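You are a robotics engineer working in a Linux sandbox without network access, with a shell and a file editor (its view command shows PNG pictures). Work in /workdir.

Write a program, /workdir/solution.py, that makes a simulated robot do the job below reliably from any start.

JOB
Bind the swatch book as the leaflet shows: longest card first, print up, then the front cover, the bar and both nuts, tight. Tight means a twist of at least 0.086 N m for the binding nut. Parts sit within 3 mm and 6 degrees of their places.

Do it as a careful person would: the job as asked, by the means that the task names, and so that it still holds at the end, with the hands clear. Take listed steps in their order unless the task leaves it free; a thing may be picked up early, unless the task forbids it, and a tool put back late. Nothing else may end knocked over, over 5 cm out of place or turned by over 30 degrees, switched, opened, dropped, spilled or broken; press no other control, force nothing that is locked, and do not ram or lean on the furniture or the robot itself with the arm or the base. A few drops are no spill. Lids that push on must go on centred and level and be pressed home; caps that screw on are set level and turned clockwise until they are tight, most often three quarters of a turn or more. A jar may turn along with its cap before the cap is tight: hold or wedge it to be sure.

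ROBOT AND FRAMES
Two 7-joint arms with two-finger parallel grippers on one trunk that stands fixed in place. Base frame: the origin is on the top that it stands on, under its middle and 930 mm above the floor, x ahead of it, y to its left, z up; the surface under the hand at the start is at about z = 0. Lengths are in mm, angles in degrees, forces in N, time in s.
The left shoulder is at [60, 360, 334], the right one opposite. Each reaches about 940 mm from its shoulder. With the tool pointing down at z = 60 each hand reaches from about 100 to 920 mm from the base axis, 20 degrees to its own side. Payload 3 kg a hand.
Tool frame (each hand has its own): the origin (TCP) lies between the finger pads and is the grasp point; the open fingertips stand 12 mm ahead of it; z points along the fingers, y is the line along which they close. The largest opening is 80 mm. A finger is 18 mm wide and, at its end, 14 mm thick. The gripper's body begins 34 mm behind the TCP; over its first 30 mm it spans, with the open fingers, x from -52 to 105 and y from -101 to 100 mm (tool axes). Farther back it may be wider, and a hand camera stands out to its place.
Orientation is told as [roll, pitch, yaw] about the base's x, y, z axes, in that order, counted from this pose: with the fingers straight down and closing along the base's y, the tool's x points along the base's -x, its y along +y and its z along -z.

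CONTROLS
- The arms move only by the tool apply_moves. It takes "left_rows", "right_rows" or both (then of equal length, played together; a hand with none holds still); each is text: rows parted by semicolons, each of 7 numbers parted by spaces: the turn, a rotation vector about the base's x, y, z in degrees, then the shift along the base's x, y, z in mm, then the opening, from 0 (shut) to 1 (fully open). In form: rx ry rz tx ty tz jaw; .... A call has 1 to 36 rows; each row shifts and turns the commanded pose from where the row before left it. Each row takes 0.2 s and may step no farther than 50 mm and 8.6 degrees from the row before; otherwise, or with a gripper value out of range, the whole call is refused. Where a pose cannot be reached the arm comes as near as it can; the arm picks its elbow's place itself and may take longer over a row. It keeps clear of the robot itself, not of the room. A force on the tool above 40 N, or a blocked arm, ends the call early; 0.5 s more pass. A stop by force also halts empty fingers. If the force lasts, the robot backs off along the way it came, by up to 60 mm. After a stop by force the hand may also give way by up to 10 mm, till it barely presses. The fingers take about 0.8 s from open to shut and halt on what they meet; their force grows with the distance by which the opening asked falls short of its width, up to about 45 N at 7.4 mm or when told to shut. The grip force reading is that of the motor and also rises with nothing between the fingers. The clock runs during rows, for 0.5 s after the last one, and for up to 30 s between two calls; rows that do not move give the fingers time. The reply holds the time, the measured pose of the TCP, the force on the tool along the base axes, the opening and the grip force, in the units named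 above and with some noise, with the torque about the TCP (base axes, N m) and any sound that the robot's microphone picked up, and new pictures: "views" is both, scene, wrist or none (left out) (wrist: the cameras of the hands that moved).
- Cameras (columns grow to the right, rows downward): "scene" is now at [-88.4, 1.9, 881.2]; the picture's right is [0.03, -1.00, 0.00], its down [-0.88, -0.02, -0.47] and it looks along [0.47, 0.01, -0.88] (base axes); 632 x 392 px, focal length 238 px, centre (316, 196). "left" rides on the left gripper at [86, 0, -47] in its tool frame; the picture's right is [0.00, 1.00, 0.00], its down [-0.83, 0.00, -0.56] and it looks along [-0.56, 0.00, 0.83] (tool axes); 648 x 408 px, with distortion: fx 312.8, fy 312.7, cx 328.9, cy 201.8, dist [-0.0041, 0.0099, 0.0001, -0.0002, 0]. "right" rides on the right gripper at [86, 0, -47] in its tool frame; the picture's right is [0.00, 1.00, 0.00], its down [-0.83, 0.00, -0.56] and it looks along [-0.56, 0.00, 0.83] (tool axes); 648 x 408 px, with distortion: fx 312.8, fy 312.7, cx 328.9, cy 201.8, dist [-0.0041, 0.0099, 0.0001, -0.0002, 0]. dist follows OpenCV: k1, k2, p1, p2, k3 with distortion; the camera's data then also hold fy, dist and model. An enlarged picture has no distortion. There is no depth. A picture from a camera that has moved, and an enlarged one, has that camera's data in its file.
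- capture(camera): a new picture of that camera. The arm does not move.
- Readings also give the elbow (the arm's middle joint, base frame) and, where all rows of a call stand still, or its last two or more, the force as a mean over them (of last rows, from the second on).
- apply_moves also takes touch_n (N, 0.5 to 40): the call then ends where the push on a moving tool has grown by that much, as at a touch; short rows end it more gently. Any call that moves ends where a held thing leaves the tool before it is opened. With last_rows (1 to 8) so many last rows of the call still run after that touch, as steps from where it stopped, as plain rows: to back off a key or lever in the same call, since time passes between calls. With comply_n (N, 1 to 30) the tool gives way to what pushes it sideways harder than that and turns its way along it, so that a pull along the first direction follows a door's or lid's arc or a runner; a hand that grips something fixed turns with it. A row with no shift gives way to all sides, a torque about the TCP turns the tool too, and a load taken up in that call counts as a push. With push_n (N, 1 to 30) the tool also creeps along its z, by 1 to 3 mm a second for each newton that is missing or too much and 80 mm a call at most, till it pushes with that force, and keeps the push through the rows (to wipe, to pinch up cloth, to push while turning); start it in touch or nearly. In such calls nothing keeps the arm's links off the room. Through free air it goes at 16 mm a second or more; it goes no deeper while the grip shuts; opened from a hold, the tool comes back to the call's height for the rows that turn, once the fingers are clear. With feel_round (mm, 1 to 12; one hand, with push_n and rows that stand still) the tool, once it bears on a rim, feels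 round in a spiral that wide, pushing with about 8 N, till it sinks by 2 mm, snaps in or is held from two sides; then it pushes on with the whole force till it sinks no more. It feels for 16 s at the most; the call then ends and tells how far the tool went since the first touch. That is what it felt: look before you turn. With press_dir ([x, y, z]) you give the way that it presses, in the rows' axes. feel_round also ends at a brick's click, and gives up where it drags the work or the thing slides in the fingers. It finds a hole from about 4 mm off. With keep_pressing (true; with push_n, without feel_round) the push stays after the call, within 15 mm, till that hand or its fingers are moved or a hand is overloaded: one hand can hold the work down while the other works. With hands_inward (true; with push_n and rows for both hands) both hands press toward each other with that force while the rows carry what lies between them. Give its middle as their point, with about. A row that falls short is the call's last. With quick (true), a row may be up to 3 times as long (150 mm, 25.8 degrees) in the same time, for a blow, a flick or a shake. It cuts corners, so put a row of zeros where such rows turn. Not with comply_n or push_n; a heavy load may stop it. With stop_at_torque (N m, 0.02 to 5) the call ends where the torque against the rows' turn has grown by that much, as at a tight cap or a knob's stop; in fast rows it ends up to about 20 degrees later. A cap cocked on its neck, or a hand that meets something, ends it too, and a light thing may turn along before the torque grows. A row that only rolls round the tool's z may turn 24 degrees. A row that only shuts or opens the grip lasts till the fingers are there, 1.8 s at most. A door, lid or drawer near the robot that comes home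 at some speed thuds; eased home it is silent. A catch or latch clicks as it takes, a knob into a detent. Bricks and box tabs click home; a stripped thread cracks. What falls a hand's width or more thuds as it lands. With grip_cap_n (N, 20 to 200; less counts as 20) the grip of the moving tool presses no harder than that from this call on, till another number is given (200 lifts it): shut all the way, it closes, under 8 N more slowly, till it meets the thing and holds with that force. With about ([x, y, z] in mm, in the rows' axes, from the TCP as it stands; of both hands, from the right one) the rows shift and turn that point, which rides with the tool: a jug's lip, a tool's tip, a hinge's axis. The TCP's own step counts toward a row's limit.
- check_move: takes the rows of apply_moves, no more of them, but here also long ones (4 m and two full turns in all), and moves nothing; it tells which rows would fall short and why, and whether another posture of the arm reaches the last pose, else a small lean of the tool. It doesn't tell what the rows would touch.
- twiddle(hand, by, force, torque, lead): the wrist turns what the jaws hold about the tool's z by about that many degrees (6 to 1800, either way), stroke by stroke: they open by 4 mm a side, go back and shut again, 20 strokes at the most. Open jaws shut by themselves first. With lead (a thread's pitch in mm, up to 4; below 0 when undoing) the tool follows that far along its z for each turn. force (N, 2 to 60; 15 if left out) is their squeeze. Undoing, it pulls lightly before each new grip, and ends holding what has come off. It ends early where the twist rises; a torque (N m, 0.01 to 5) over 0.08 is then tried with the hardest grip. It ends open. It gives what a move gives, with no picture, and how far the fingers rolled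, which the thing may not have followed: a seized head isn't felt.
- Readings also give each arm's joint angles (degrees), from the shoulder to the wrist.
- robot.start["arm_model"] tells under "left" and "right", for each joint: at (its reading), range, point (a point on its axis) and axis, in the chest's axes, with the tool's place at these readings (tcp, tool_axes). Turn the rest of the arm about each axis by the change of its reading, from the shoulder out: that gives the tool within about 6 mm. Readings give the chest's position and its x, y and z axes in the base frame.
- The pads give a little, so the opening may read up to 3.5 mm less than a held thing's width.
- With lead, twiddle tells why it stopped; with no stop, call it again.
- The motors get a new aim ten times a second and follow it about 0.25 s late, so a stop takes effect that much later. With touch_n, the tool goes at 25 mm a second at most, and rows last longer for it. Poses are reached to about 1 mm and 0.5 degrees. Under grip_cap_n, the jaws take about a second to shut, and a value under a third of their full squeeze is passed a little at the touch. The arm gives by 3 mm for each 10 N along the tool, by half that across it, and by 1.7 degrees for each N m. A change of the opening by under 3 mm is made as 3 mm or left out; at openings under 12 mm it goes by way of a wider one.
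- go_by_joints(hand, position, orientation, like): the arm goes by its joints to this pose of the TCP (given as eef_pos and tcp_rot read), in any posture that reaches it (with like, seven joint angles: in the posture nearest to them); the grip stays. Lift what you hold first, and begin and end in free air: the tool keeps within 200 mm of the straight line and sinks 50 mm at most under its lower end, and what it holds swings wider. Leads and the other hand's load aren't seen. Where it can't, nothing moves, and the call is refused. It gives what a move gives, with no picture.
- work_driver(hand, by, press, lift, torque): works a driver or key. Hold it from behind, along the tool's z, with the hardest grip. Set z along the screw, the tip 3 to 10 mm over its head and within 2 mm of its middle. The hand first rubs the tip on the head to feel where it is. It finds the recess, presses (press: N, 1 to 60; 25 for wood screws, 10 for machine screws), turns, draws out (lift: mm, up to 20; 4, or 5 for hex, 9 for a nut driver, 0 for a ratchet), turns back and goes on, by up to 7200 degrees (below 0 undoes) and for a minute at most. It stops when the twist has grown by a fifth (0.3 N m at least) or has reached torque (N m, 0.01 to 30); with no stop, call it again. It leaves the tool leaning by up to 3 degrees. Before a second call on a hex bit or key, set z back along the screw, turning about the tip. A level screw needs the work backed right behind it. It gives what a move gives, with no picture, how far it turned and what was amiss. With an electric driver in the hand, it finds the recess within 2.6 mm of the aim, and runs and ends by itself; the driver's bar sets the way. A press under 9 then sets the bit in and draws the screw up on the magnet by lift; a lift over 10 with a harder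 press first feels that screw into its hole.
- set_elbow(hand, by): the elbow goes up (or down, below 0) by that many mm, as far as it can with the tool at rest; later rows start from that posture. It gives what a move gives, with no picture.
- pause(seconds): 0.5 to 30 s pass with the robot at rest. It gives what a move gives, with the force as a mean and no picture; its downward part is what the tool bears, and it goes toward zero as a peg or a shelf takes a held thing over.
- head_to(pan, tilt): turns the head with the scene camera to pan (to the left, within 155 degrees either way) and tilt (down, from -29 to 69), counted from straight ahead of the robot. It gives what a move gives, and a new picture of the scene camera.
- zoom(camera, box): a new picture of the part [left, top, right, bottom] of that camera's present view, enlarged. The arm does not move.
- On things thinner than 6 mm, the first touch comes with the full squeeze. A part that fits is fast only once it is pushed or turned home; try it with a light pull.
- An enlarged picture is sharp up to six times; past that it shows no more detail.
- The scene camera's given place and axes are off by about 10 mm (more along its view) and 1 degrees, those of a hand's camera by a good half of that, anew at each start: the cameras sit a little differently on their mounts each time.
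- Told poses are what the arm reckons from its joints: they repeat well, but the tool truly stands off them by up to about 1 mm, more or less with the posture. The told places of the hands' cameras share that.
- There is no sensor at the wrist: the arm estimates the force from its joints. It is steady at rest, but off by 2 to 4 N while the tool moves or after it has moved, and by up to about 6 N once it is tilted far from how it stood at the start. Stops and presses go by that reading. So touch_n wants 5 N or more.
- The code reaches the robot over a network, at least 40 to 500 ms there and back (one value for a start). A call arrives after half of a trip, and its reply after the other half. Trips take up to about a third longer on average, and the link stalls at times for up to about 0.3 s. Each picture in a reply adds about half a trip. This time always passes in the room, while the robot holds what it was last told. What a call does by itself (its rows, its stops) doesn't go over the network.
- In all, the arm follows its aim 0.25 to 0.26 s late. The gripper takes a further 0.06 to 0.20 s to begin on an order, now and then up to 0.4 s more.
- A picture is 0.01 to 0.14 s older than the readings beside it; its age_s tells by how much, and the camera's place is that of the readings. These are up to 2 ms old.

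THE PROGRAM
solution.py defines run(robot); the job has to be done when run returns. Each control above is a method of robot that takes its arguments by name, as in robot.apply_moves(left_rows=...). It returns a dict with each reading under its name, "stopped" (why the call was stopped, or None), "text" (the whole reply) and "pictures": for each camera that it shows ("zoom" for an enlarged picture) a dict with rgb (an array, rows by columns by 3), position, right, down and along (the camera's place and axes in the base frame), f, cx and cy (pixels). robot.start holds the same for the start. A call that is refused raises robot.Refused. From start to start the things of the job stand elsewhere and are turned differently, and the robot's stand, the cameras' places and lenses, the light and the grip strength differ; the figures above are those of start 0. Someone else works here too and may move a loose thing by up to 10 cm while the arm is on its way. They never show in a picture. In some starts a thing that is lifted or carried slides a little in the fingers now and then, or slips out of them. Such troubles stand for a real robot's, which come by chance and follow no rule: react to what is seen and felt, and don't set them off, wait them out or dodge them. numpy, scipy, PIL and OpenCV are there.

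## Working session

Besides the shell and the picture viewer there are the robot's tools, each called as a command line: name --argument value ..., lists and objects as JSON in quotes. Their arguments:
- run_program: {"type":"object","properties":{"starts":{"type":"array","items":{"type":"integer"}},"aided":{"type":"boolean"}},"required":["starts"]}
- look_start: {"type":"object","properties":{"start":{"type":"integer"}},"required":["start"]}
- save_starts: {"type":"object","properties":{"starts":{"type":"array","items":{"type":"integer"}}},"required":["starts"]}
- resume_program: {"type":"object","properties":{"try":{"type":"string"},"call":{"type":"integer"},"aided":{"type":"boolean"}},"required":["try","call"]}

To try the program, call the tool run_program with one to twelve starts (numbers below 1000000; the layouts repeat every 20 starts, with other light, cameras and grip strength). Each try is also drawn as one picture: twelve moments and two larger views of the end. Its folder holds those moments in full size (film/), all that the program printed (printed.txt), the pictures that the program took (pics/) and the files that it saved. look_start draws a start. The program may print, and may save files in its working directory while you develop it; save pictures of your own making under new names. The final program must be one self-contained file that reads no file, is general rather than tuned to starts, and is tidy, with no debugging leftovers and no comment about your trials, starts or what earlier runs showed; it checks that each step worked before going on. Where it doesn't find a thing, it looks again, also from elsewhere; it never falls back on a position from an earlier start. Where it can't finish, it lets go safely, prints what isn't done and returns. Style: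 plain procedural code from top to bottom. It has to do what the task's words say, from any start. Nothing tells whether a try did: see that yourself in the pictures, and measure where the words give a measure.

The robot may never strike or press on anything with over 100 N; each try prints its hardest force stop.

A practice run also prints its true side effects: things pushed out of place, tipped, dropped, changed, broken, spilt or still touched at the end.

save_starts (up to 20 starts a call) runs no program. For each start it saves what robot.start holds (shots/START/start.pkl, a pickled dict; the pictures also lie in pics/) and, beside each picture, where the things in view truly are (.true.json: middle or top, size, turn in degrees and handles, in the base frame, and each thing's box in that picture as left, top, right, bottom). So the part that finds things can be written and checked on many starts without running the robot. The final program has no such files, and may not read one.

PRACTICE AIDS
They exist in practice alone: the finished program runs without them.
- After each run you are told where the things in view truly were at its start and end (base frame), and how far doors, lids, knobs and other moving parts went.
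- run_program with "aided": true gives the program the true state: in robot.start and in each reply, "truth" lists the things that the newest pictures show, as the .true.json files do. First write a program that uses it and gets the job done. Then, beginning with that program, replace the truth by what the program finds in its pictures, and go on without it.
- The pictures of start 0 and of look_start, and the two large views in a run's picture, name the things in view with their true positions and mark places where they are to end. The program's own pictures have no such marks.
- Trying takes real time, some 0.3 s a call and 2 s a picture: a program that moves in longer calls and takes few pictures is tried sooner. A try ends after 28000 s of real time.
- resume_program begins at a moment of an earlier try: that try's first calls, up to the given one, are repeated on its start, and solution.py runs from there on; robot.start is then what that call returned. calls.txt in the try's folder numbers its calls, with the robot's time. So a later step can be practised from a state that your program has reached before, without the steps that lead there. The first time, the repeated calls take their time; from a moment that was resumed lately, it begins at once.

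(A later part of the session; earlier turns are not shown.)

```bash
cd /workdir && cmp solution.py src/final_044.py && echo "solution = 044"; cd runs; f(){ echo == $1; awk '/DROP/{p=1} p' 050_start$1/trace.txt | grep -E "DROP|push_n|choose_grip|hunt|track $2|grip_cap|measure|place =" | sed -E "s/apply_m//; s/\([0-9.]+s\)//; s/  +/ /g" | cut -c1-130; }; f 224 blue | head -24; f 223 orange | head -62
```

```text
solution = 044
== 224
DROP blue card moving at 20
DROPPED T[338.0, 71.0, 35.0] -89.0 56 book [372.5 55.2]
 measure_held None 
 hunt blue card [339.2 66.9 22. ] [0. 0. 3.] T[338.0, 71.0, 35.0] -89.0 56 
 choose_grip [10. 0. 8.2] [ 0. -0. 0.] cost 0.35 
 track blue card None T[338.0, 71.0, 35.0] -89.0 56 
 hunt blue card [340.8 65.4 22. ] [0. 0. 3.] T[338.0, 71.0, 35.0] -89.0 56 
 choose_grip [10. 0. 8.2] [ 0. -0. 0.] cost 0.35 
 track blue card None T[338.0, 71.0, 35.0] -89.0 56 
 hunt blue card [334.4 64.3 4.7] [ -9.4 -11.6 0. ] T[338.0, 71.0, 35.0] -89.0 56 
 choose_grip [27.2 -1. 6.1] [10. 19.7 3.4] cost 14.53 
 track blue card None T[338.0, 71.0, 35.0] -89.0 56 
 hunt blue card [340.8 66.9 22. ] [0. 0. 3.] T[338.0, 71.0, 35.0] -89.0 56 
 choose_grip [10. 0. 8.] [-0. -0. -0.] cost 0.34 
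 track blue card None T[338.0, 71.0, 35.0] -89.0 56 
 hunt blue card [370.7 79. 24. ] [-0.8 15. -0.3] T[338.0, 71.0, 35.0] -89.0 56 
 choose_grip [-103.9 -0.1 3.7] [ 0.8 -0. -0. ] cost 0.59 
 track blue card None T[338.0, 71.0, 35.0] -89.0 56 
 hunt blue card [383.1 74.9 -6. ] [ -1.5 -1.4 -179.1] T[338.0, 71.0, 35.0] -89.0 56 
 choose_grip [-71. -0.2 9.4] [ -1.6 20. 179.5] cost 46.47 
 track blue card [389.5 73.2 -14.2] [ -0.4 -5.8 -179.6] T[338.0, 71.0, 35.0] -89.0 56 
 hunt blue card [375.8 78.5 15.3] [-0.9 15. -0.3] T[338.0, 71.0, 35.0] -89.0 56 
 choose_grip [10. 0. 8.1] [ 0. -0. 0.] cost 0.34 
== 223
DROP orange card still at 44
DROPPED T[359.0, -40.0, 22.0] -90.0 24 book [372. 4.9]
 measure_held None 
 hunt orange card [359.4 -40.2 22.8] [24.7 -0.4 0.3] T[359.0, -40.0, 22.0] -90.0 24 
 choose_grip [-64.1 -0. -0. ] [-24.7 0. 0. ] cost 42.32 
 track orange card [360.1 -40.4 22.8] [24.7 -0.3 0.1] T[359.0, -40.0, 22.0] -90.0 24 
 choose_grip [-64.1 -0. -0. ] [-24.7 -0. 0. ] cost 42.21 
#124 204.8 3 {'push_n': 5} [397.4, -40.1, 41.5] [0.3, -0.1, 89.9] F [-1.0, 1.3, 0.8] w 0.0 
#125 207.0 8 {'push_n': 8.0} [419.0, -64.9, 29.1] [-0.2, 0.0, 90.4] F [-1.3, -0.6, -0.7] w 0.0 
#126 209.0 7 {'push_n': 8.0} [446.4, -64.8, 26.5] [0.1, -0.3, 90.2] F [-2.0, -1.2, 6.5] w 0.0 
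 hunt orange card [389.1 -43.3 14.6] [ 0. -0. 0.5] T[388.0, -43.0, 15.0] -90.0 6 
 choose_grip [20. 0. 10.] [-0. 20. -0.] cost 2.84 
 track orange card [388.5 -43.8 15.7] [ 6.2 -0.5 0.5] T[388.0, -43.0, 15.0] -90.0 6 
 choose_grip [20. 0.8 7.4] [-6.6 19.9 -2.2] cost 4.55 
#136 231.5 3 {'push_n': 5} [352.2, -44.1, 29.2] [-0.1, -0.2, 90.0] F [-2.0, -0.5, 6.5] w 0.0 
#137 233.5 7 {'push_n': 8.0} [330.5, -57.3, 28.2] [-0.2, -0.3, 90.0] F [2.2, 1.3, 8.4] w 0.0 
#138 238.2 21 {'push_n': 8.0} [221.3, -60.0, 26.3] [0.2, 0.2, 90.3] F [1.7, -0.9, 7.9] w 0.0 
 hunt orange card [269.4 -57.5 13.6] [-0. -0. 0.6] T[269.0, -57.0, 13.0] -90.0 0 
 choose_grip [-64. -0. 10.] [0. 0. 0.] cost 16.41 
 track orange card [269.8 -57.2 13.4] [-0. -0.1 0.7] T[269.0, -57.0, 13.0] -90.0 0 
 choose_grip [-10. -0. 10.] [ -0. 20. 180.] cost 16.53 
#149 262.1 3 {'push_n': 5} [306.3, -56.0, 26.2] [0.1, 0.1, 0.3] F [-0.8, 1.2, 3.8] w 0.0 
#150 263.3 3 {'push_n': 8.0} [307.0, -61.2, 26.4] [0.2, 0.0, -0.1] F [-2.4, 1.4, 6.2] w 0.0 
#151 268.7 24 {'push_n': 8.0} [436.3, -66.4, 26.3] [-0.1, -0.1, 0.1] F [-2.8, 2.0, 7.8] w 0.0 
 hunt orange card [390.5 -65.5 13.4] [ 0. -0. -0.2] T[390.0, -65.0, 13.0] -90.0 0 
 choose_grip [10. 0. 10.] [-0. 20. -0.] cost 3.13 
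 track orange card [390.5 -65.5 13.4] [ 0. -0.1 -0.2] T[390.0, -65.0, 13.0] -90.0 0 
 choose_grip [10. 0. 10.] [-0. 20. -0.] cost 3.08 
#162 288.9 3 {'push_n': 5} [353.3, -65.3, 26.3] [-0.1, 0.0, 90.2] F [0.3, -2.4, 5.5] w 0.0 
#163 290.1 3 {'push_n': 8.0} [354.6, -62.6, 26.2] [0.4, 0.0, 90.1] F [-0.3, -3.2, 7.3] w 0.0 
#164 295.5 24 {'push_n': 8.0} [222.4, -57.2, 26.3] [-0.1, 0.0, 90.1] F [2.0, 1.1, 4.1] w 0.0 
 hunt orange card [270.6 -56.7 13.6] [-0. -0.1 0.1] T[270.0, -57.0, 13.0] -90.0 0 
 choose_grip [-64. -0. 10.] [ 0. -0. -0.] cost 16.44 
 track orange card [271.4 -56.9 13.2] [-0. -0.2 0.1] T[270.0, -57.0, 13.0] -90.0 0 
 choose_grip [-64. -0. 10.] [ 0. -0. -0.] cost 16.90 
#175 319.4 3 {'push_n': 5} [307.9, -56.6, 26.3] [0.0, 0.0, -0.1] F [-0.8, -0.9, 5.4] w 0.0 
#176 320.6 3 {'push_n': 8.0} [309.2, -60.7, 26.2] [0.4, -0.2, 0.5] F [-0.2, 2.1, 8.2] w 0.0 
#177 326.0 24 {'push_n': 8.0} [438.2, -67.3, 26.1] [0.0, 0.1, 0.4] F [-0.3, -2.5, 8.0] w 0.0 
 hunt orange card [388.7 -65.7 13.3] [-0. -0. 0.4] T[389.0, -66.0, 13.0] -90.0 0 
 choose_grip [10. -0. 10.] [ 0. 20. 0.] cost 3.24 
 track orange card [389.4 -65.9 13.3] [-0. -0.1 0.4] T[389.0, -66.0, 13.0] -90.0 0 
 choose_grip [10. -0. 10.] [ 0. 20. 0.] cost 3.19 
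#187 345.6 3 {'push_n': 5} [426.1, -65.6, 26.3] [0.0, -0.2, 89.9] F [-1.7, 0.5, 6.2] w 0.0 
#188 346.9 3 {'push_n': 8.0} [425.9, -64.6, 26.3] [0.1, -0.1, 90.0] F [-0.5, 0.5, 1.3] w 0.0 stopped in row 3 (right hand): the fo
#189 348.1 3 {'push_n': 8.0} [427.2, -61.9, 26.1] [0.0, 0.0, 89.9] F [-2.1, -3.1, 8.8] w 0.0 
#190 350.1 7 {'push_n': 8.0} [455.6, -64.0, 26.3] [0.0, 0.0, 90.6] F [-3.3, -0.6, 7.1] w 0.0 
 hunt orange card [413.7 -64.3 13.4] [-0. -0. 0.6] T[414.0, -65.0, 13.0] -90.0 0 
 choose_grip [-7. -0. 10.] [ 0. 20. 0.] cost 3.43 
 track orange card [414. -64.3 13.4] [ 0. -0.1 0.4] T[414.0, -65.0, 13.0] -90.0 0 
 choose_grip [-7. 0. 10.] [-0. 20. -0.] cost 3.46 
 track orange card [413.8 -64.7 13.4] [ 0. -0.1 0.4] T[414.0, -65.0, 13.0] -90.0 0 
 choose_grip [-7. 0. 10.] [-0. 20. -0.] cost 4.46 
 track orange card [414. -64.8 13.1] [-0. -0.2 0.5] T[414.0, -65.0, 13.0] -90.0 0 
 choose_grip [-7. -0. 10.] [ 0. 20. 0.] cost 4.69 
 track orange card [413.8 -64.4 13.7] [-0. -0.1 0.5] T[414.0, -65.0, 13.0] -90.0 0 
 choose_grip [-4. -0. 10.] [ 0. -0. -0.] cost 5.51 
 track orange card [413.9 -64.6 13.2] [-0. -0.2 0.5] T[414.0, -65.0, 13.0] -90.0 0 
 choose_grip [-4. -0. 10.] [ 0. 20. 0.] cost 5.61 
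 track orange card [413.7 -64.7 13.4] [-0. -0.1 0.5] T[414.0, -65.0, 13.0] -90.0 0 
 choose_grip [-4. -0. 10.] [0. 0. 0.] cost 5.63 
 track orange card [413.9 -64.8 13.2] [-0. -0.3 0.5] T[414.0, -65.0, 13.0] -90.0 0 
```

View /workdir/runs/050_start224/film.png

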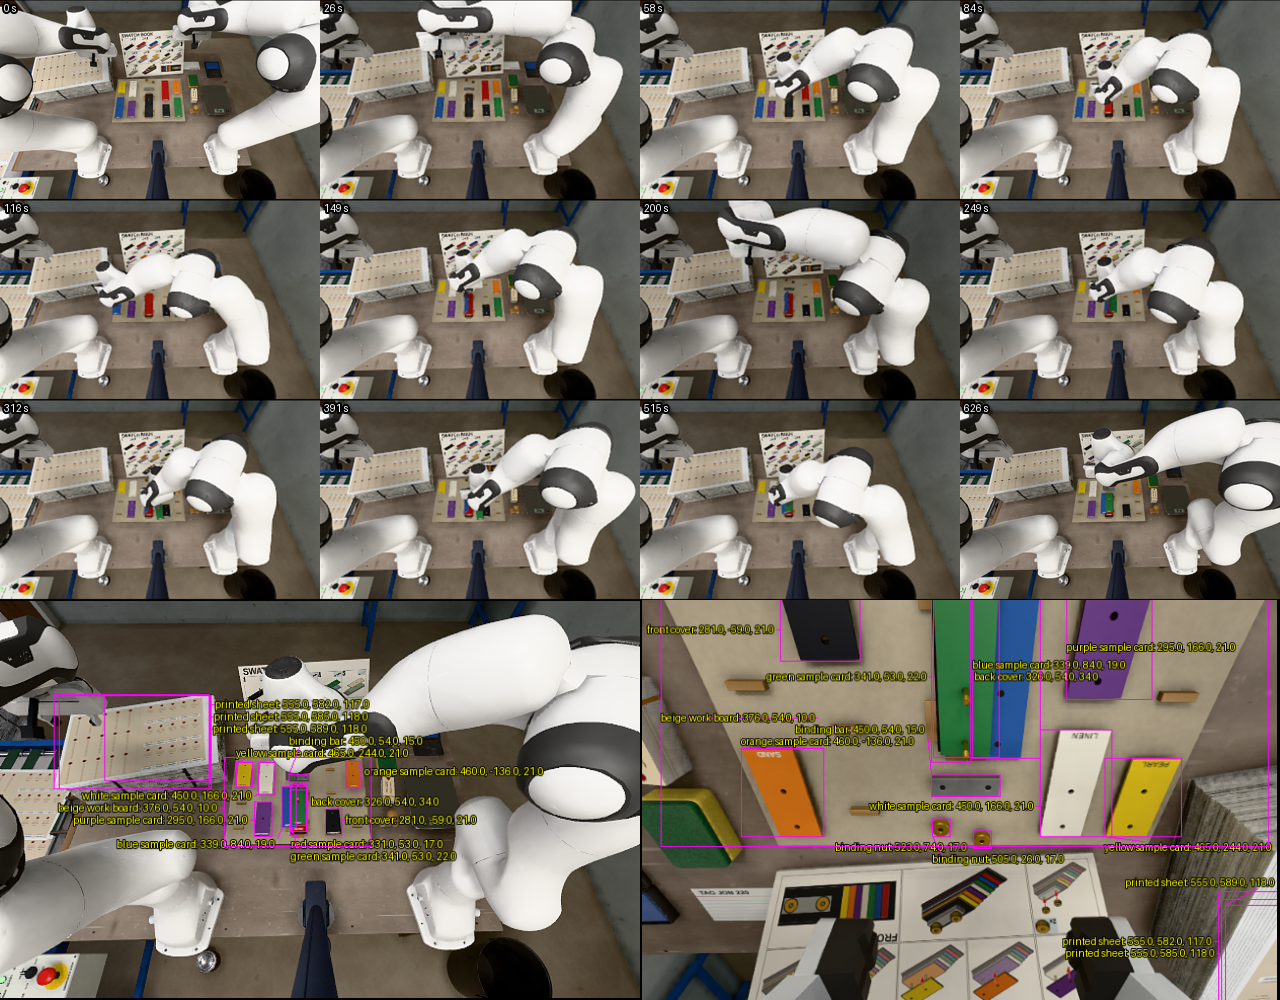

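```bash
cd /workdir && cat build.sh && wc -l src/*.py && ls runs | tail -5
```

```text
#!/bin/bash
# usage: build.sh [final | extra dev files...]
cd /workdir
if [ "$1" = final ]; then cat src/a_head.py src/b_move.py > solution.py; else cat src/a_head.py src/b_move.py dev/wrap.py "$@" > solution.py; fi
python3 -c "import ast;ast.parse(open('solution.py').read())" && wc -l solution.py
   565 src/a_head.py
   713 src/b_move.py
  1142 src/final_034.py
  1157 src/final_044.py
  3577 total
050_start223
050_start224
050_start225
050_start226
050_start227
```

```bash
cd /workdir && cat src/b_move.py
```

```text
# ---------------------------------------------------------------- the hand's shape and paths

def hand_at(point, yaw=0, lean=0):
    """The tool pointing down; a lean lifts its camera."""
    return pose(point, (0, 0, yaw)) @ pose(turn=(0, 180 + lean, 0))


def bearing(frame):
    """The direction from the shoulder to the tool, which is the middle of the wrist's range."""
    return np.degrees(np.arctan2(frame[1, 3] - SHOULDER[1], frame[0, 3] - SHOULDER[0]))


def wrist_turn(frame):
    return (np.degrees(np.arctan2(-frame[0, 1], frame[1, 1])) - bearing(frame) + 180) % 360 - 180


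def wrist_reach(frame):
    """How far the wrist is from the shoulder's axis; too near it, the arm folds onto itself."""
    return norm(carry(frame, (0, 0, -207))[:2] - SHOULDER)


def path(start, end, stride=40):
    """Poses from one to the other, a row apart, turning the way that the wrist allows."""
    swing = wrist_turn(end) + bearing(end) - wrist_turn(start) - bearing(start)
    tilt = turn_of(pose(turn=(0, 0, -swing)) @ end @ inv(start))
    shift = (end - start)[:3, 3]
    count = int(max(norm(shift) / stride, np.hypot(swing, norm(tilt)) / 8)) + 1
    return [pose(start[:3, 3] + t * shift, (0, 0, t * swing)) @ pose(turn=t * tilt)
            @ pose(turn=turn_of(start)) for t in np.linspace(0, 1, count + 1)]


def hand_boxes(opening):
    """One finger, its link, the body and the camera, in the tool's frame."""
    inner = opening / 2
    return [((-9, inner, -12), (9, inner + 14, 12)), ((-12, inner, -34), (12, inner + 26, -12)),
            ((-28, -101, -150), (28, 101, -34)), ((-52, -25, -150), (105, 25, -34))]


def distance(boxes, frame, points):
    """From the boxes and their mirror images in y to the nearest point, 20 at most; inside < 0."""
    local = carry(inv(frame), points)
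    local[:, 1] = abs(local[:, 1])
    for axis, (least, most) in enumerate(zip(np.min(boxes, (0, 1)), np.max(boxes, (0, 1)))):
        local = local[(local[:, axis] > least - 20) & (local[:, axis] < most + 20)]
    beyond = np.array([np.maximum(low - local, local - high) for low, high in boxes])
    return (norm(np.maximum(beyond, 0), axis=2) + np.minimum(beyond.max(axis=2), 0)).min(initial=20)


def fingertip_height(frame, opening):
    outer = opening / 2 + 14
    return carry(frame, grid((-9, 9), (-outer, outer), 12))[..., 2].min()


def is_clear(frame, part=None, held=None):
    """Whether the hand, and the part if one is held, keep off the tall things."""
    room = distance(hand_boxes(FULL_OPENING), frame, world.tall)
    if held is not None:
        outline = ((part.tail, 0, -part.thick), (part.head, part.width / 2, 0))
        room = min(room, distance([outline], frame @ held, world.tall))
    return room > 12


# ---------------------------------------------------------------- commands

def tool():
    return tool_of(world.reply)


def rows_of(frames, opening):
    steps = [(*turn_of(after @ inv(before)), *(after - before)[:3, 3], opening / FULL_OPENING)
             for before, after in zip(frames, frames[1:])]
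    return [" ".join(f"{number:.3f}" for number in step) for step in steps]


def play(robot, frames, **options):
    """Leads the right hand through the poses; False if it was stopped."""
    rows = rows_of(frames, world.opening)
    for first in range(0, len(rows), 36):
        world.reply = robot.apply_moves(right_rows=";".join(rows[first:first + 36]), **options)
        if world.reply["stopped"]:
            return False
    return True


def look(robot):
    play(robot, [tool()] * 2, views="wrist")
    return make_view(world.reply)


def set_opening(robot, opening, **options):
    world.opening = opening
    play(robot, [tool()] * 2, **options)


def creep(robot, target, **options):
    """Goes slowly to a pose near the work; False if held up twice, as one stop may be noise."""
    for _ in range(2):
        play(robot, path(tool(), target), touch_n=TOUCH, **options)
        if is_near(tool(), target, 2, 180):
            return True
        if "left the tool" in (world.reply["stopped"] or ""):
            break
    return False


def route(start, target, part=None, held=None):
    """Poses up, across and down through free air, no higher than the tall things demand."""
    for height in max(start[2, 3], target[2, 3]) + np.arange(0, 200, 15):
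        corners = [raised(start, height - start[2, 3]), raised(target, height - target[2, 3])]
        if all(is_clear(frame, part, held) for frame in path(*corners)[1:-1]):
            break
    corners = [corner for corner, end in zip(corners, (start, target)) if height > end[2, 3] + 3]
    return [frame for leg in zip([start] + corners, corners + [target]) for frame in path(*leg)]


def travel(robot, target):
    return play(robot, route(tool(), target))


def unwind_wrist(robot):
    """Leads the empty hand back to its first posture if the wrist has flipped over.

    A flipped wrist can rise only while the fingers swing outward.
    """
    if abs(world.reply["right_joint angles"][4]) < 130:
        return
    x, y = tool()[:2, 3]
    play(robot, path(tool(), pose((x, y, 220), (0, -28, 0)) @ pose(turn=turn_of(tool()))))
    world.reply = robot.go_by_joints(hand="right", position=[x, y, LOOKOUT_HEIGHT],
                                     orientation=[0, 0, 0], like=robot.start["right_joint angles"])


# ---------------------------------------------------------------- taking stock

def look_from(robot, station):
    travel(robot, station)
    return look(robot)


def lookout_at(x, y):
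    return hand_at((x, y, LOOKOUT_HEIGHT), 0, 15)


def lookouts():
    """High places from which the camera sees the board and what lies around it."""
    x, y = world.zone[:2, 3]
    return [lookout_at(x + dx, y + dy) for dx, dy in ((-50, 0), (0, -130), (0, 130), (80, 0))]


def park_left_hand(robot):
    start = pose(robot.start["left_eef_pos"])
    shift = LEFT_PARK - start[:3, 3]
    frames = [pose(t * shift) for t in np.linspace(0, 1, int(norm(shift) / 45) + 2)]
    world.reply = robot.apply_moves(left_rows=";".join(rows_of(frames, FULL_OPENING)))
    return not world.reply["stopped"]


def survey(robot):
    """Finds the kit, calibrates the camera on it and maps the tall things around it."""
    for lookout in lookouts():
        view = look_from(robot, lookout)
        for part in [world.back] + world.parts:
            part.pose = detect(view, part)
        cards = [part for part in world.parts if part.kind == "card" and part.pose is not None]
        if world.back.pose is None or len(cards) < 5:
            continue
        middles = [(card.pose @ middle_of(card))[:2, 3] for card in cards]
        world.zone = pose((*np.mean(middles, axis=0), BOARD_TOP))
        x, y = (world.back.pose @ middle_of(world.back))[:2, 3]
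        triples = [[look_from(robot, lookout_at(x + ahead + dx, y + left + dy))
                    for dx, dy in ((0, 0), (-60, -35), (-60, 35))]
                   for ahead, left in ((150, -130), (150, 130), (55, 0))]
        views = [look_from(robot, hand_at((x + 55, y, 110), yaw)) for yaw in (180, 90, 0)]
        if not calibrate(triples[-1] + views):
            continue
        world.tall = np.unique(np.vstack([tall_things(triple) for triple in triples]), axis=0)
        for card in cards:
            card.pose = right_way_round(triples[-1], card, card.pose)
            card.home = card.pose @ middle_of(card)
        for way in world.back.pose, end_for_end(world.back, world.back.pose):
            frame = track(views[-1], world.back, way, [LEVEL])
            if frame is not None and shows_posts(views, frame):
                world.back.pose = level_at(frame, way[2, 3])
                return True
    return False


# ---------------------------------------------------------------- taking a part

def seat_of(part):
    return world.back.pose @ part.seat


def length_of(part):
    return part.head - part.tail


def span_of(part):
    """The width between the fingers: the bar is held by its ends, the others across."""
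    return length_of(part) if part.kind == "bar" else part.width


def opening_for(part):
    return min(FULL_OPENING, span_of(part) + 12)


def is_held(part):
    """Whether the fingers stand at the part's span; less a little, as it may lean between them."""
    return 0.85 * span_of(part) - 1 < world.reply["right_grip_width"] < span_of(part) + 2


def grips(part):
    """The ways to hold the part, the best first, as poses of the tool in the part's frame."""
    if part.kind == "nut":
        return [hand_at((0, 0, 2.5), yaw) for yaw in (0, -30, 30, -60, 60, 90, 120, 150)]
    if part.kind == "bar":
        return [hand_at((0, 0, 5.5), yaw, lean) for yaw in (90, -90) for lean in (0, 10, 20)]
    places = [10, 0, *np.arange(part.tail + 8, part.head - 7, 3)]
    return [hand_at((x, 0, 4), yaw, lean) for x in places for yaw in (0, 180) for lean in (0, 20)]


def is_steady(grip):
    """Only a square grip between the holes is good enough for threading."""
    return abs(grip[0, 3]) < 12 and abs(grip[2, 1]) < 0.1


def unrolling(part, frame):
    """Turns the grips of a card that leans sideways level, and lowers them to its low edge."""
    if part.kind != "card":
        return pose()
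    level = frame @ pose(turn=(-np.degrees(np.arctan2(frame[2, 1], frame[2, 2])), 0, 0))
    return inv(frame) @ raised(level, -abs(frame[2, 1]) * part.width / 2)


def release_pose(part, grip):
    """Where the part is let go: as low on the posts as the fingers and the thread allow."""
    seat = seat_of(part)
    if part.kind == "nut":
        return raised(seat, NUT_TRAVEL - 1)
    stack_top = seat[2, 3] - part.thick
    return raised(seat, max(0, stack_top + 1 - fingertip_height(seat @ grip, span_of(part))))


def rest_for(part):
    """Where the part can be laid down; for a card, free strips with room for the best grip."""
    rests = [card.home @ inv(middle_of(part)) for card in world.parts
             if part.kind == "card" and card.home is not None and (card.done or card is part)
             and length_of(card) < 1.4 * length_of(part)]
    return min(rests, default=part.pose, key=lambda rest: (not is_clear(rest @ grips(part)[0]),
                                                           is_near(rest, part.pose, 20, 20),
                                                           norm(rest - part.pose)))


def fixtures():
    """Points on top of what is fixed to the board: the nest, the back cover and the strips."""
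    back = world.back
    along, across = np.linspace(-20, 20, 14), np.linspace(0, NEST, 4)
    blocks = [grid(x + along, side * (back.width / 2 + across))
              for x in (-54, 54) for side in (-1, 1)]
    blocks += [grid(side * (length_of(back) / 2 + across), along) for side in (-1, 1)]
    points = [carry(back.pose @ middle_of(back), block) for block in blocks]
    points.append(carry(back.pose, back.face))
    for card in world.parts:
        if card.home is not None:
            xs = np.add.outer((-0.3 * length_of(card), 0.3 * length_of(card)), (-3, 0, 3))
            points.append(carry(card.home, grid(xs, np.arange(-16, 17, 4), -card.thick)))
    return np.vstack([group.reshape(-1, 3) for group in points])


def low_things(part):
    """Points on top of all that is on the board but this part."""
    others = [other for other in world.parts if other is not part and other.pose is not None]
    return np.vstack([fixtures()] + [carry(other.pose, other.face) for other in others])


def crowding(frame, opening, low):
    """0 for a pose that leaves the hand enough room and suits the arm; the more, the worse."""
    boxes = hand_boxes(opening)
    shortfalls = [1 - distance(boxes, frame, world.tall) / 16,
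                  1 - distance(boxes[1:], frame, low) / 3,
                  1 - distance(boxes, frame, carry(world.back.pose, world.back.posts)) / 3,
                  8 - wrist_reach(frame) / 40,
                  abs(wrist_turn(frame)) / 5 - 30]
    return 4 * np.maximum(shortfalls, 0).sum()


def lift_needed(part, frame, low):
    """How much higher than this pose the fingertips must stay to keep off what lies under them.

    The flatter the part lies, the closer they have to come.
    """
    opening = opening_for(part)
    x, y, z = carry(inv(frame), low).T
    under = (abs(x) < 11) & (abs(y) > span_of(part) / 2 - 3) & (abs(y) < opening / 2 + 16)
    floor = BOARD_TOP if part.pose[2, 3] - part.thick > BOARD_TOP / 2 else 0
    floor += np.interp(frame[2, 3] - floor, (7, 15), (0.5, 1.3))
    return max(0, floor - fingertip_height(frame, opening), 12.5 - z[under].min(initial=99))


def choose_grip(part, frame, limit=np.inf):
    """The best grip for the part at this pose and at its next one, and what speaks against it.

    Grips that cost more than the limit are not considered.
    """
    low, rest, opening = low_things(part), rest_for(part), opening_for(part)
    level, best = unrolling(part, frame), None
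    for rank, way in enumerate(grips(part)):
        extra = lift_needed(part, frame @ level @ way, low)
        grip = level @ raised(way, min(extra, 6))
        goal = release_pose(part, grip) if is_steady(grip) else rest
        cost = sum(is_near(frame @ grip, failed, 12, 20) for failed in part.failures)
        cost += extra / 12 + max(0, extra - 6) + (goal is rest) / 2 + np.sqrt(rank) / 30
        cost += max(0, tilt_of(level) - 16) / 2
        for stance in frame @ grip, goal @ grip:
            cost += crowding(stance, opening, low) if cost < limit else 0
        if cost < limit:
            best, limit = grip, cost
        if limit < 0.03:
            break
    return best, limit


def seek(robot, part, frame):
    """Looks for a part that was lost near this pose, from high enough to see all of it."""
    x, y = (frame @ middle_of(part))[:2, 3]
    station = hand_at((x, y, 150), 0, 15)
    while not is_clear(station):
        station = raised(station, 15)
    part.pose = hunt(look_from(robot, station), part)


def follow_board(robot):
    """Looks whether the book was nudged, and if so moves the map of the board along with it."""
    top = [world.back, *(part for part in world.parts if part.done)][-1]
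    view = look_from(robot, hand_at(carry(top.pose, (10, 0, 95))))
    frame = track(view, top, top.pose, [LEVEL], 40)
    if frame is None or is_near(level_at(frame, 0), level_at(top.pose, 0), 1.5, 1.5):
        return
    nudge = level_at(frame, 0) @ inv(level_at(top.pose, 0))
    for part in [world.back] + world.parts:
        part.pose, part.home = (None if old is None else nudge @ old
                                for old in (part.pose, part.home))


def close_in(robot, part):
    """Brings the open hand over where the part should be; True once it is measured from there."""
    for _ in range(3):
        grasp = part.pose @ choose_grip(part, part.pose)[0]
        if distance(hand_boxes(world.opening), grasp, world.tall) < -6:
            return False
        view = look_from(robot, raised(grasp, HOVER + max(0, BOARD_TOP + 10 - grasp[2, 3])))
< truncated 30 characters >rt, part.pose)
        if frame is not None and not lacks_holes(view, part, frame):
            part.pose = frame
            return True
        seek(robot, part, part.pose)
        if part.pose is None:
            break
    return False


def find(robot, part):
    """Looks for the part where it was last seen, then from one lookout after the other."""
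    world.opening = opening_for(part)
    unwind_wrist(robot)
    for lookout in [None] + lookouts():
        if lookout is not None:
            part.pose = detect(look_from(robot, lookout), part)
        if part.pose is not None:
            suspect = part.pose @ middle_of(part)
            if close_in(robot, part):
                part.misses = []
                return True
            part.misses.append(suspect)
    return False


def in_lane(card, lane):
    """The pose of a card that is moved sideways till it lies flat, so far from the book's axis."""
    middle = inv(world.back.pose) @ card.pose @ middle_of(card)
    flat = pose((middle[0, 3], np.sign(middle[1, 3]) * lane, card.thick - world.back.thick),
                (0, 0, 0 if middle[0, 0] > 0 else 180))
    return world.back.pose @ flat @ inv(middle_of(card))


def runs_into(card, frame, points):
    body = ((card.tail, 0, 2 - card.thick), (card.head, card.width / 2, 99))
    return distance([body], frame, points) < -1


def slides(card, start, way):
    """The poses that a card gets to, sliding forward or backward from this one.

    It stays on the board and stops short of the nuts, which it would push over the edge.
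    """
    nuts = [part for part in world.parts if part.kind == "nut" and part.pose is not None]
    barriers = np.vstack([fixtures()] + [carry(part.pose, part.face) for part in nuts])
    for shift in range(0, 201, 10):
        goal = pose(way * shift * level_at(start, 0)[:3, 0]) @ start
        if beyond_board((goal @ middle_of(card))[:3, 3]) > -30 or runs_into(card, goal, barriers):
            return
        if shift >= 30 and shift % 20 == 10:
            yield goal


def ways_to_tow(card):
    """Pairs of the poses that a spot at the card's leading end passes, and the card's last pose.

    Near a lane, that end is first drawn into it; slantwise if the card leans on something.
    """
    middle = inv(world.back.pose) @ card.pose @ middle_of(card)
    near_lane = abs(middle[1, 3]) < 90 and abs(middle[0, 0]) > 0.8
    for way, x in (1, card.head - 18), (-1, card.tail + 18):
        spot = pose((x, 0, 0))
        for lane in LANES if near_lane else ():
            entry = in_lane(card, np.mean(LANES))
            if tilt_of(card.pose) > 3:
                entry = in_lane(card, lane) @ pose((22 * way, 0, 0))
            for goal in slides(card, in_lane(card, lane), way):
                yield [card.pose @ spot, entry @ spot, goal @ spot], goal
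        for goal in slides(card, card.pose, way):
            yield [card.pose @ spot, goal @ spot], goal


def tow_stroke(part, spots, low):
    """The best poses of the tool for pressing on these spots, and what speaks against them."""
    strokes = [[hand_at(spot[:3, 3] + (0, 0, 12), yaw_of(spots[-1]) + turn) for spot in spots]
               for turn in (0, 90, 180, 270)]
    costs = [sum(crowding(frame, 0, low) - min(0, distance(hand_boxes(0), frame, low))
                 for frame in stroke) for stroke in strokes]
    stroke, first = strokes[np.argmin(costs)], spots[0][:3, 3]
    waiting = [other for other in world.parts
               if other is not part and other.pose is not None and not other.done]
    dragged = sum(covers(other, carry(inv(other.pose), first), 18) for other in waiting)
    repeated = sum(is_near(stroke[0], earlier, 12, 181) for earlier in part.tows)
    return stroke, min(costs) + 2.5 * (dragged + repeated)


def plan_tow(part, cost):
    """Poses of the tool that tow a fallen card to a grip that costs less, even askew; or None."""
    on_strips = is_near(part.pose, level_at(part.pose, BOARD_TOP + part.rest), 2, 3)
    if part.kind != "card" or tilt_of(part.pose) > 35 or cost < (7 if on_strips else 2.5):
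        return None
    low, best = low_things(part), None
    for spots, goal in ways_to_tow(part):
        stroke, effort = tow_stroke(part, spots, low)
        effort += norm((goal - part.pose)[:3, 3]) / 200 + 2 * runs_into(part, goal, low)
        if effort + 0.7 < cost:
            effort += np.mean([choose_grip(part, goal @ pose(turn=(0, 0, turn)), 2 * cost)[1]
                               for turn in (-2, 2)])
            if effort < cost:
                cost, best = effort, stroke
    return best


def tow(robot, part, stroke):
    """Makes the stroke with shut fingers pressed on the card, and looks where it has got to."""
    part.tows.append(stroke[0])
    world.opening = 0
    travel(robot, raised(stroke[0], HOVER))
    creep(robot, raised(stroke[0], 2 + 14 * np.tan(np.radians(tilt_of(part.pose)))))
    play(robot, [tool()] * 4, push_n=5)
    for stop in stroke[1:]:
        for _ in range(2):
            leg = path(tool(), raised(stop, tool()[2, 3] - stop[2, 3]), stride=6)
            if play(robot, [tool()] * 2 + leg, push_n=TOW_PRESS):
                break
    moved = pose((tool() - stroke[0])[:3, 3])
    creep(robot, raised(tool(), HOVER))
    world.opening = opening_for(part)
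    follow_board(robot)
    seek(robot, part, moved @ part.pose)


def take(robot, part, grip):
    """Grips the part; gives its pose in the tool's frame, or None with the hand open.

    From so near little of it may show. Then a card's colour is proof enough that it is still there;
    of other parts it is enough to have seen them here twice from above.
    """
    grasp = part.pose @ grip
    over = raised(grasp, tool()[2, 3] - grasp[2, 3])
    if not is_near(tool(), over, 3, 3):
        travel(robot, over)
    arrived = creep(robot, grasp)
    view = look(robot)
    frame = track(view, part, part.pose)
    seen_twice = any(is_near(grasp, failed, 2, 3) for failed in part.failures)
    if frame is None and (seen_twice or part.kind == "card" and has_hue(view, part, part.pose)):
        frame = part.pose
    if frame is not None:
        if not is_near(frame @ grip, grasp, 3, 5):
            part.pose = frame
            return None
        if arrived:
            held = inv(tool()) @ frame
            set_opening(robot, 0, grip_cap_n=20)
            if is_held(part):
                return held
            set_opening(robot, opening_for(part))
    part.failures.append(grasp)
    return None


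# ---------------------------------------------------------------- putting it on the posts

def measure_held(robot, part, held):
    """The part's pose in the tool's frame as the camera sees it now, or None."""
    view = look(robot)
    if not is_held(part):
        return None
    frame = best_fit(view, part, [view.tool @ held], [LEVEL, LOOSE])
    if frame is None or not is_near(frame, view.tool @ held, 1, 1.5):
        slides = [pose((x, 0, z), (0, swing, 0)) for swing in (0, -6, 6, -12, 12, -18, 18)
                  for z in (0, 3, -3, 6) for x in sorted(range(-10, 11, 2), key=abs)]
        frame = best_fit(view, part, [view.tool @ slide @ held for slide in slides], [CLOSE])
        frame = best_fit(view, part, [frame], [CLOSE])
    return None if frame is None else inv(view.tool) @ frame


def over_tips(part, target, gap):
    """The pose above the target at which the part's underside is so far over the posts' tips."""
    return level_at(target, world.back.pose[2, 3] + POST_HEIGHT + part.thick + gap)


def lift(robot, part, held, gap):
    """Takes the held part straight up until it is so far over the posts' tips."""
    rise = over_tips(part, pose(), gap)[2, 3] - (tool() @ held)[2, 3]
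    if rise > 5 and is_held(part):
        creep(robot, raised(tool(), rise))


def bring(robot, part, held, target):
    """Lifts the part and carries it to above the target; gives what measure_held then does.

    A card comes in squarely from the side, so that its tail never passes over the posts.
    """
    lift(robot, part, held, CARRY_GAP[part.kind])
    if is_held(part):
        above = over_tips(part, target, CARRY_GAP[part.kind])
        aside = (inv(above) @ tool() @ held)[1, 3]
        stops = [tool(), above @ inv(held)]
        if part.kind == "card" and abs(aside) > 40:
            stops.insert(1, above @ pose((0, 40 * np.sign(aside), 0)) @ inv(held))
        play(robot, [frame for leg in zip(stops, stops[1:]) for frame in route(*leg, part, held)])
    return measure_held(robot, part, held)


def lay_down(robot, part, held):
    """Lays the part at a resting place, unless it has fallen, and looks where it is. Ends open."""
    rest = rest_for(part)
    if is_held(part):
        seen = bring(robot, part, held, rest)
        held = held if seen is None else seen
    if is_held(part):
        grasp = rest @ inv(held)
        spare = fingertip_height(grasp, opening_for(part)) - BOARD_TOP - 0.5
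        creep(robot, raised(grasp, max(0.5, -spare)))
    set_opening(robot, opening_for(part))
    frame = tool() @ held
    follow_board(robot)
    seek(robot, part, frame)


def slide_down(robot, part, held, target):
    """Lowers the held part along the posts, feeling its way where it catches.

    Once it is threaded the posts may tip it a little in the fingers, or hide its holes; in that
    case it is enough that the hand gets there.
    """
    threaded = (tool() @ held)[2, 3] < over_tips(part, target, -3)[2, 3]
    if not creep(robot, target @ inv(held)) and is_held(part):
        play(robot, [tool()] * 5, push_n=5, feel_round=2, press_dir=[0, 0, -1])
    seen = measure_held(robot, part, held)
    if seen is None:
        return threaded and is_held(part) and is_near(tool() @ held, target, 3, 3)
    frame, slack = tool() @ seen, 2 if threaded else 1
    return frame[2, 3] < target[2, 3] + 2.5 * slack and tilt_of(frame) < 5 * slack


def thread(robot, part, held):
    """Carries the part to the posts and slides it on; if that fails, lays it down. Ends open."""
    seat = seat_of(part)
    for _ in range(6):
        seen = bring(robot, part, held, seat)
        if seen is None:
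            break
        held = seen
        if not is_near(tool() @ held, over_tips(part, seat, CARRY_GAP[part.kind]), 2.5, 2):
            continue
        stages = [over_tips(part, seat, -7), release_pose(part, inv(held))]
        if stages[0][2, 3] < stages[1][2, 3] + 3:
            del stages[0]
        if all(slide_down(robot, part, held, stage) for stage in stages):
            set_opening(robot, opening_for(part))
            part.pose = raised(seat, NUT_TRAVEL if part.kind == "nut" else 0)
            return
        if not is_held(part):
            break
    lift(robot, part, held, 2 * CARRY_GAP[part.kind])
    lay_down(robot, part, held)


def is_on_posts(part):
    """Whether a flat part lies at its seat, or a nut stands on its post."""
    offset = inv(seat_of(part)) @ part.pose
    aside, height, turn = norm(offset[:2, 3]), offset[2, 3], abs(yaw_of(offset))
    if part.kind == "nut":
        return aside < 4 and -2 < height < NUT_TRAVEL + 2 and tilt_of(offset) < 6
    if part.kind == "bar":
        turn = min(turn, 180 - turn)
    return aside < 2.2 and abs(height) < 2 and max(turn, tilt_of(offset)) < 3


def place(robot, part):
    """Gets the part onto the posts, taking it anew as often as it needs."""
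    for _ in range(16):
        if not find(robot, part):
            return False
        if is_on_posts(part):
            if part.kind == "card":
                offset = (part.pose - world.back.pose)[:2, 3]
                world.back.pose[:2, 3] += offset - np.clip(offset, -0.4, 0.4)
            return True
        grip, cost = choose_grip(part, part.pose)
        stroke = plan_tow(part, cost) if len(part.tows) < 6 else None
        if stroke is not None:
            tow(robot, part, stroke)
            continue
        if cost > 9 or len(part.failures) > 4:
            return False
        held = take(robot, part, grip)
        if held is not None and is_steady(grip):
            thread(robot, part, held)
        elif held is not None:
            lay_down(robot, part, held)
    return False


def screw_down(robot):
    """Turns the nut under the hand for a while; True if it stopped at the full torque."""
    try:
        world.reply = robot.twiddle(hand="right", by=1800, force=40, torque=TORQUE, lead=LEAD)
    except robot.Refused:
        set_opening(robot, world.opening)
        return False
    return "torque asked for" in (world.reply["stopped"] or "")


def tighten(robot, part):
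    """Screws the nut down; True once it has stopped at the full torque and sits on the bar."""
    seat = seat_of(part)
    grip = grips(part)[0]
    world.opening = opening_for(part)
    resisted = False
    for _ in range(9):
        guess = raised(seat, part.pose[2, 3] - seat[2, 3])
        view = look_from(robot, raised(guess @ grip, HOVER))
        frame = best_fit(view, part, [guess, seat, raised(seat, NUT_TRAVEL / 2)], [ON_POST])
        if frame is None:
            if not place(robot, part):
                return False
            continue
        part.pose = frame
        height = frame[2, 3] - seat[2, 3]
        if resisted and height < 1.5:
            return True
        arrived = creep(robot, raised(seat, max(0, height)) @ grip, grip_cap_n=200)
        resisted = arrived and screw_down(robot)
    return False


# ---------------------------------------------------------------- the job

def bind(robot):
    """Fits the parts in order; a nut is done only when it is still tight with both on."""
    if not (park_left_hand(robot) and survey(robot)):
        return
    nuts = [part for part in world.parts if part.kind == "nut"]
    for part in world.parts:
        if not place(robot, part) or (part.kind == "nut" and not tighten(robot, part)):
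            return
        part.done = part.kind != "nut"
    for part in nuts:
        part.done = tighten(robot, part)


def withdraw(robot):
    """Sets down whatever the hand still holds, and takes the hand up and clear."""
    if world.opening == 0:
        creep(robot, raised(tool(), BOARD_TOP + 13 - tool()[2, 3]))
        set_opening(robot, min(FULL_OPENING, world.reply["right_grip_width"] + 12))
    unwind_wrist(robot)
    play(robot, path(tool(), raised(tool(), max(0, 250 - tool()[2, 3]))))


def run(robot):
    world.reply = robot.start
    world.opening = FULL_OPENING
    world.mount = told_mount(robot.start)
    world.zone = pose((370, 0, BOARD_TOP))
    world.board = np.array(BOARD_COLOUR)
    world.tall = np.zeros((0, 3))
    world.back, world.parts = make_kit()
    for step in (bind, withdraw):
        try:
            step(robot)
        except robot.Refused as refusal:
            print("The robot refused a call:", refusal)
    left = [part.name for part in world.parts if not part.done]
    print("Not done: " + ", ".join(left) if left else "The book is bound and both nuts are tight.")
```

```bash
cd /workdir && ./build.sh final && cp solution.py src/final_051.py && grep -n -i -E "open\(|pickle|truth|trace|debug" solution.py; awk 'length>100' solution.py | wc -l
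```

```text
1278 solution.py
345:def trace_edges(view, part, frame, reach):
380:def misfit(trace, frame, mount=None):
381:    offset = project(trace.view, carry(frame, trace.points), mount) - trace.pixels
382:    return (offset * trace.across).sum(axis=1)
393:        trace = trace_edges(view, part, guess @ pose(x[:3], x[3:]), reach)
394:        x = solve(lambda x: misfit(trace, guess @ pose(x[:3], x[3:])), x, spread, reach / 5)
396:    hits = trace.groups[abs(misfit(trace, frame)) < 0.9]
397:    shares = [(hits == group).sum() / max(11, (trace.sought == group).sum()) for group in range(3)]
398:    only_holes = (trace.sought == 2).sum() > max(36, 3 * (trace.sought != 2).sum())
402:    return frame, len(hits) / (len(trace.sought) + 10)
441:    trace = trace_edges(view, part, frame, 3)
442:    hits = trace.groups[abs(misfit(trace, frame)) < 0.9]
443:    return part.kind == "card" and (trace.sought == 2).sum() > 15 and (hits == 2).sum() < 4
499:        return np.concatenate([[]] + [misfit(trace, frames[k], mount) for k, trace in traces])
505:        traces = []
511:                    traces.append((k, trace_edges(view, part, frame, 2)))
515:    all_used = len({id(trace.view) for _, trace in traces}) == len(views)
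516:    traces = [(k, trace_edges(view, part, frames[k], 3))
518:    traces = [(k, trace) for k, trace in traces if len(trace.points) > 10]
520:    if not (all_used and traces) or np.median(abs(misfits(x))) > 0.7:
0
```

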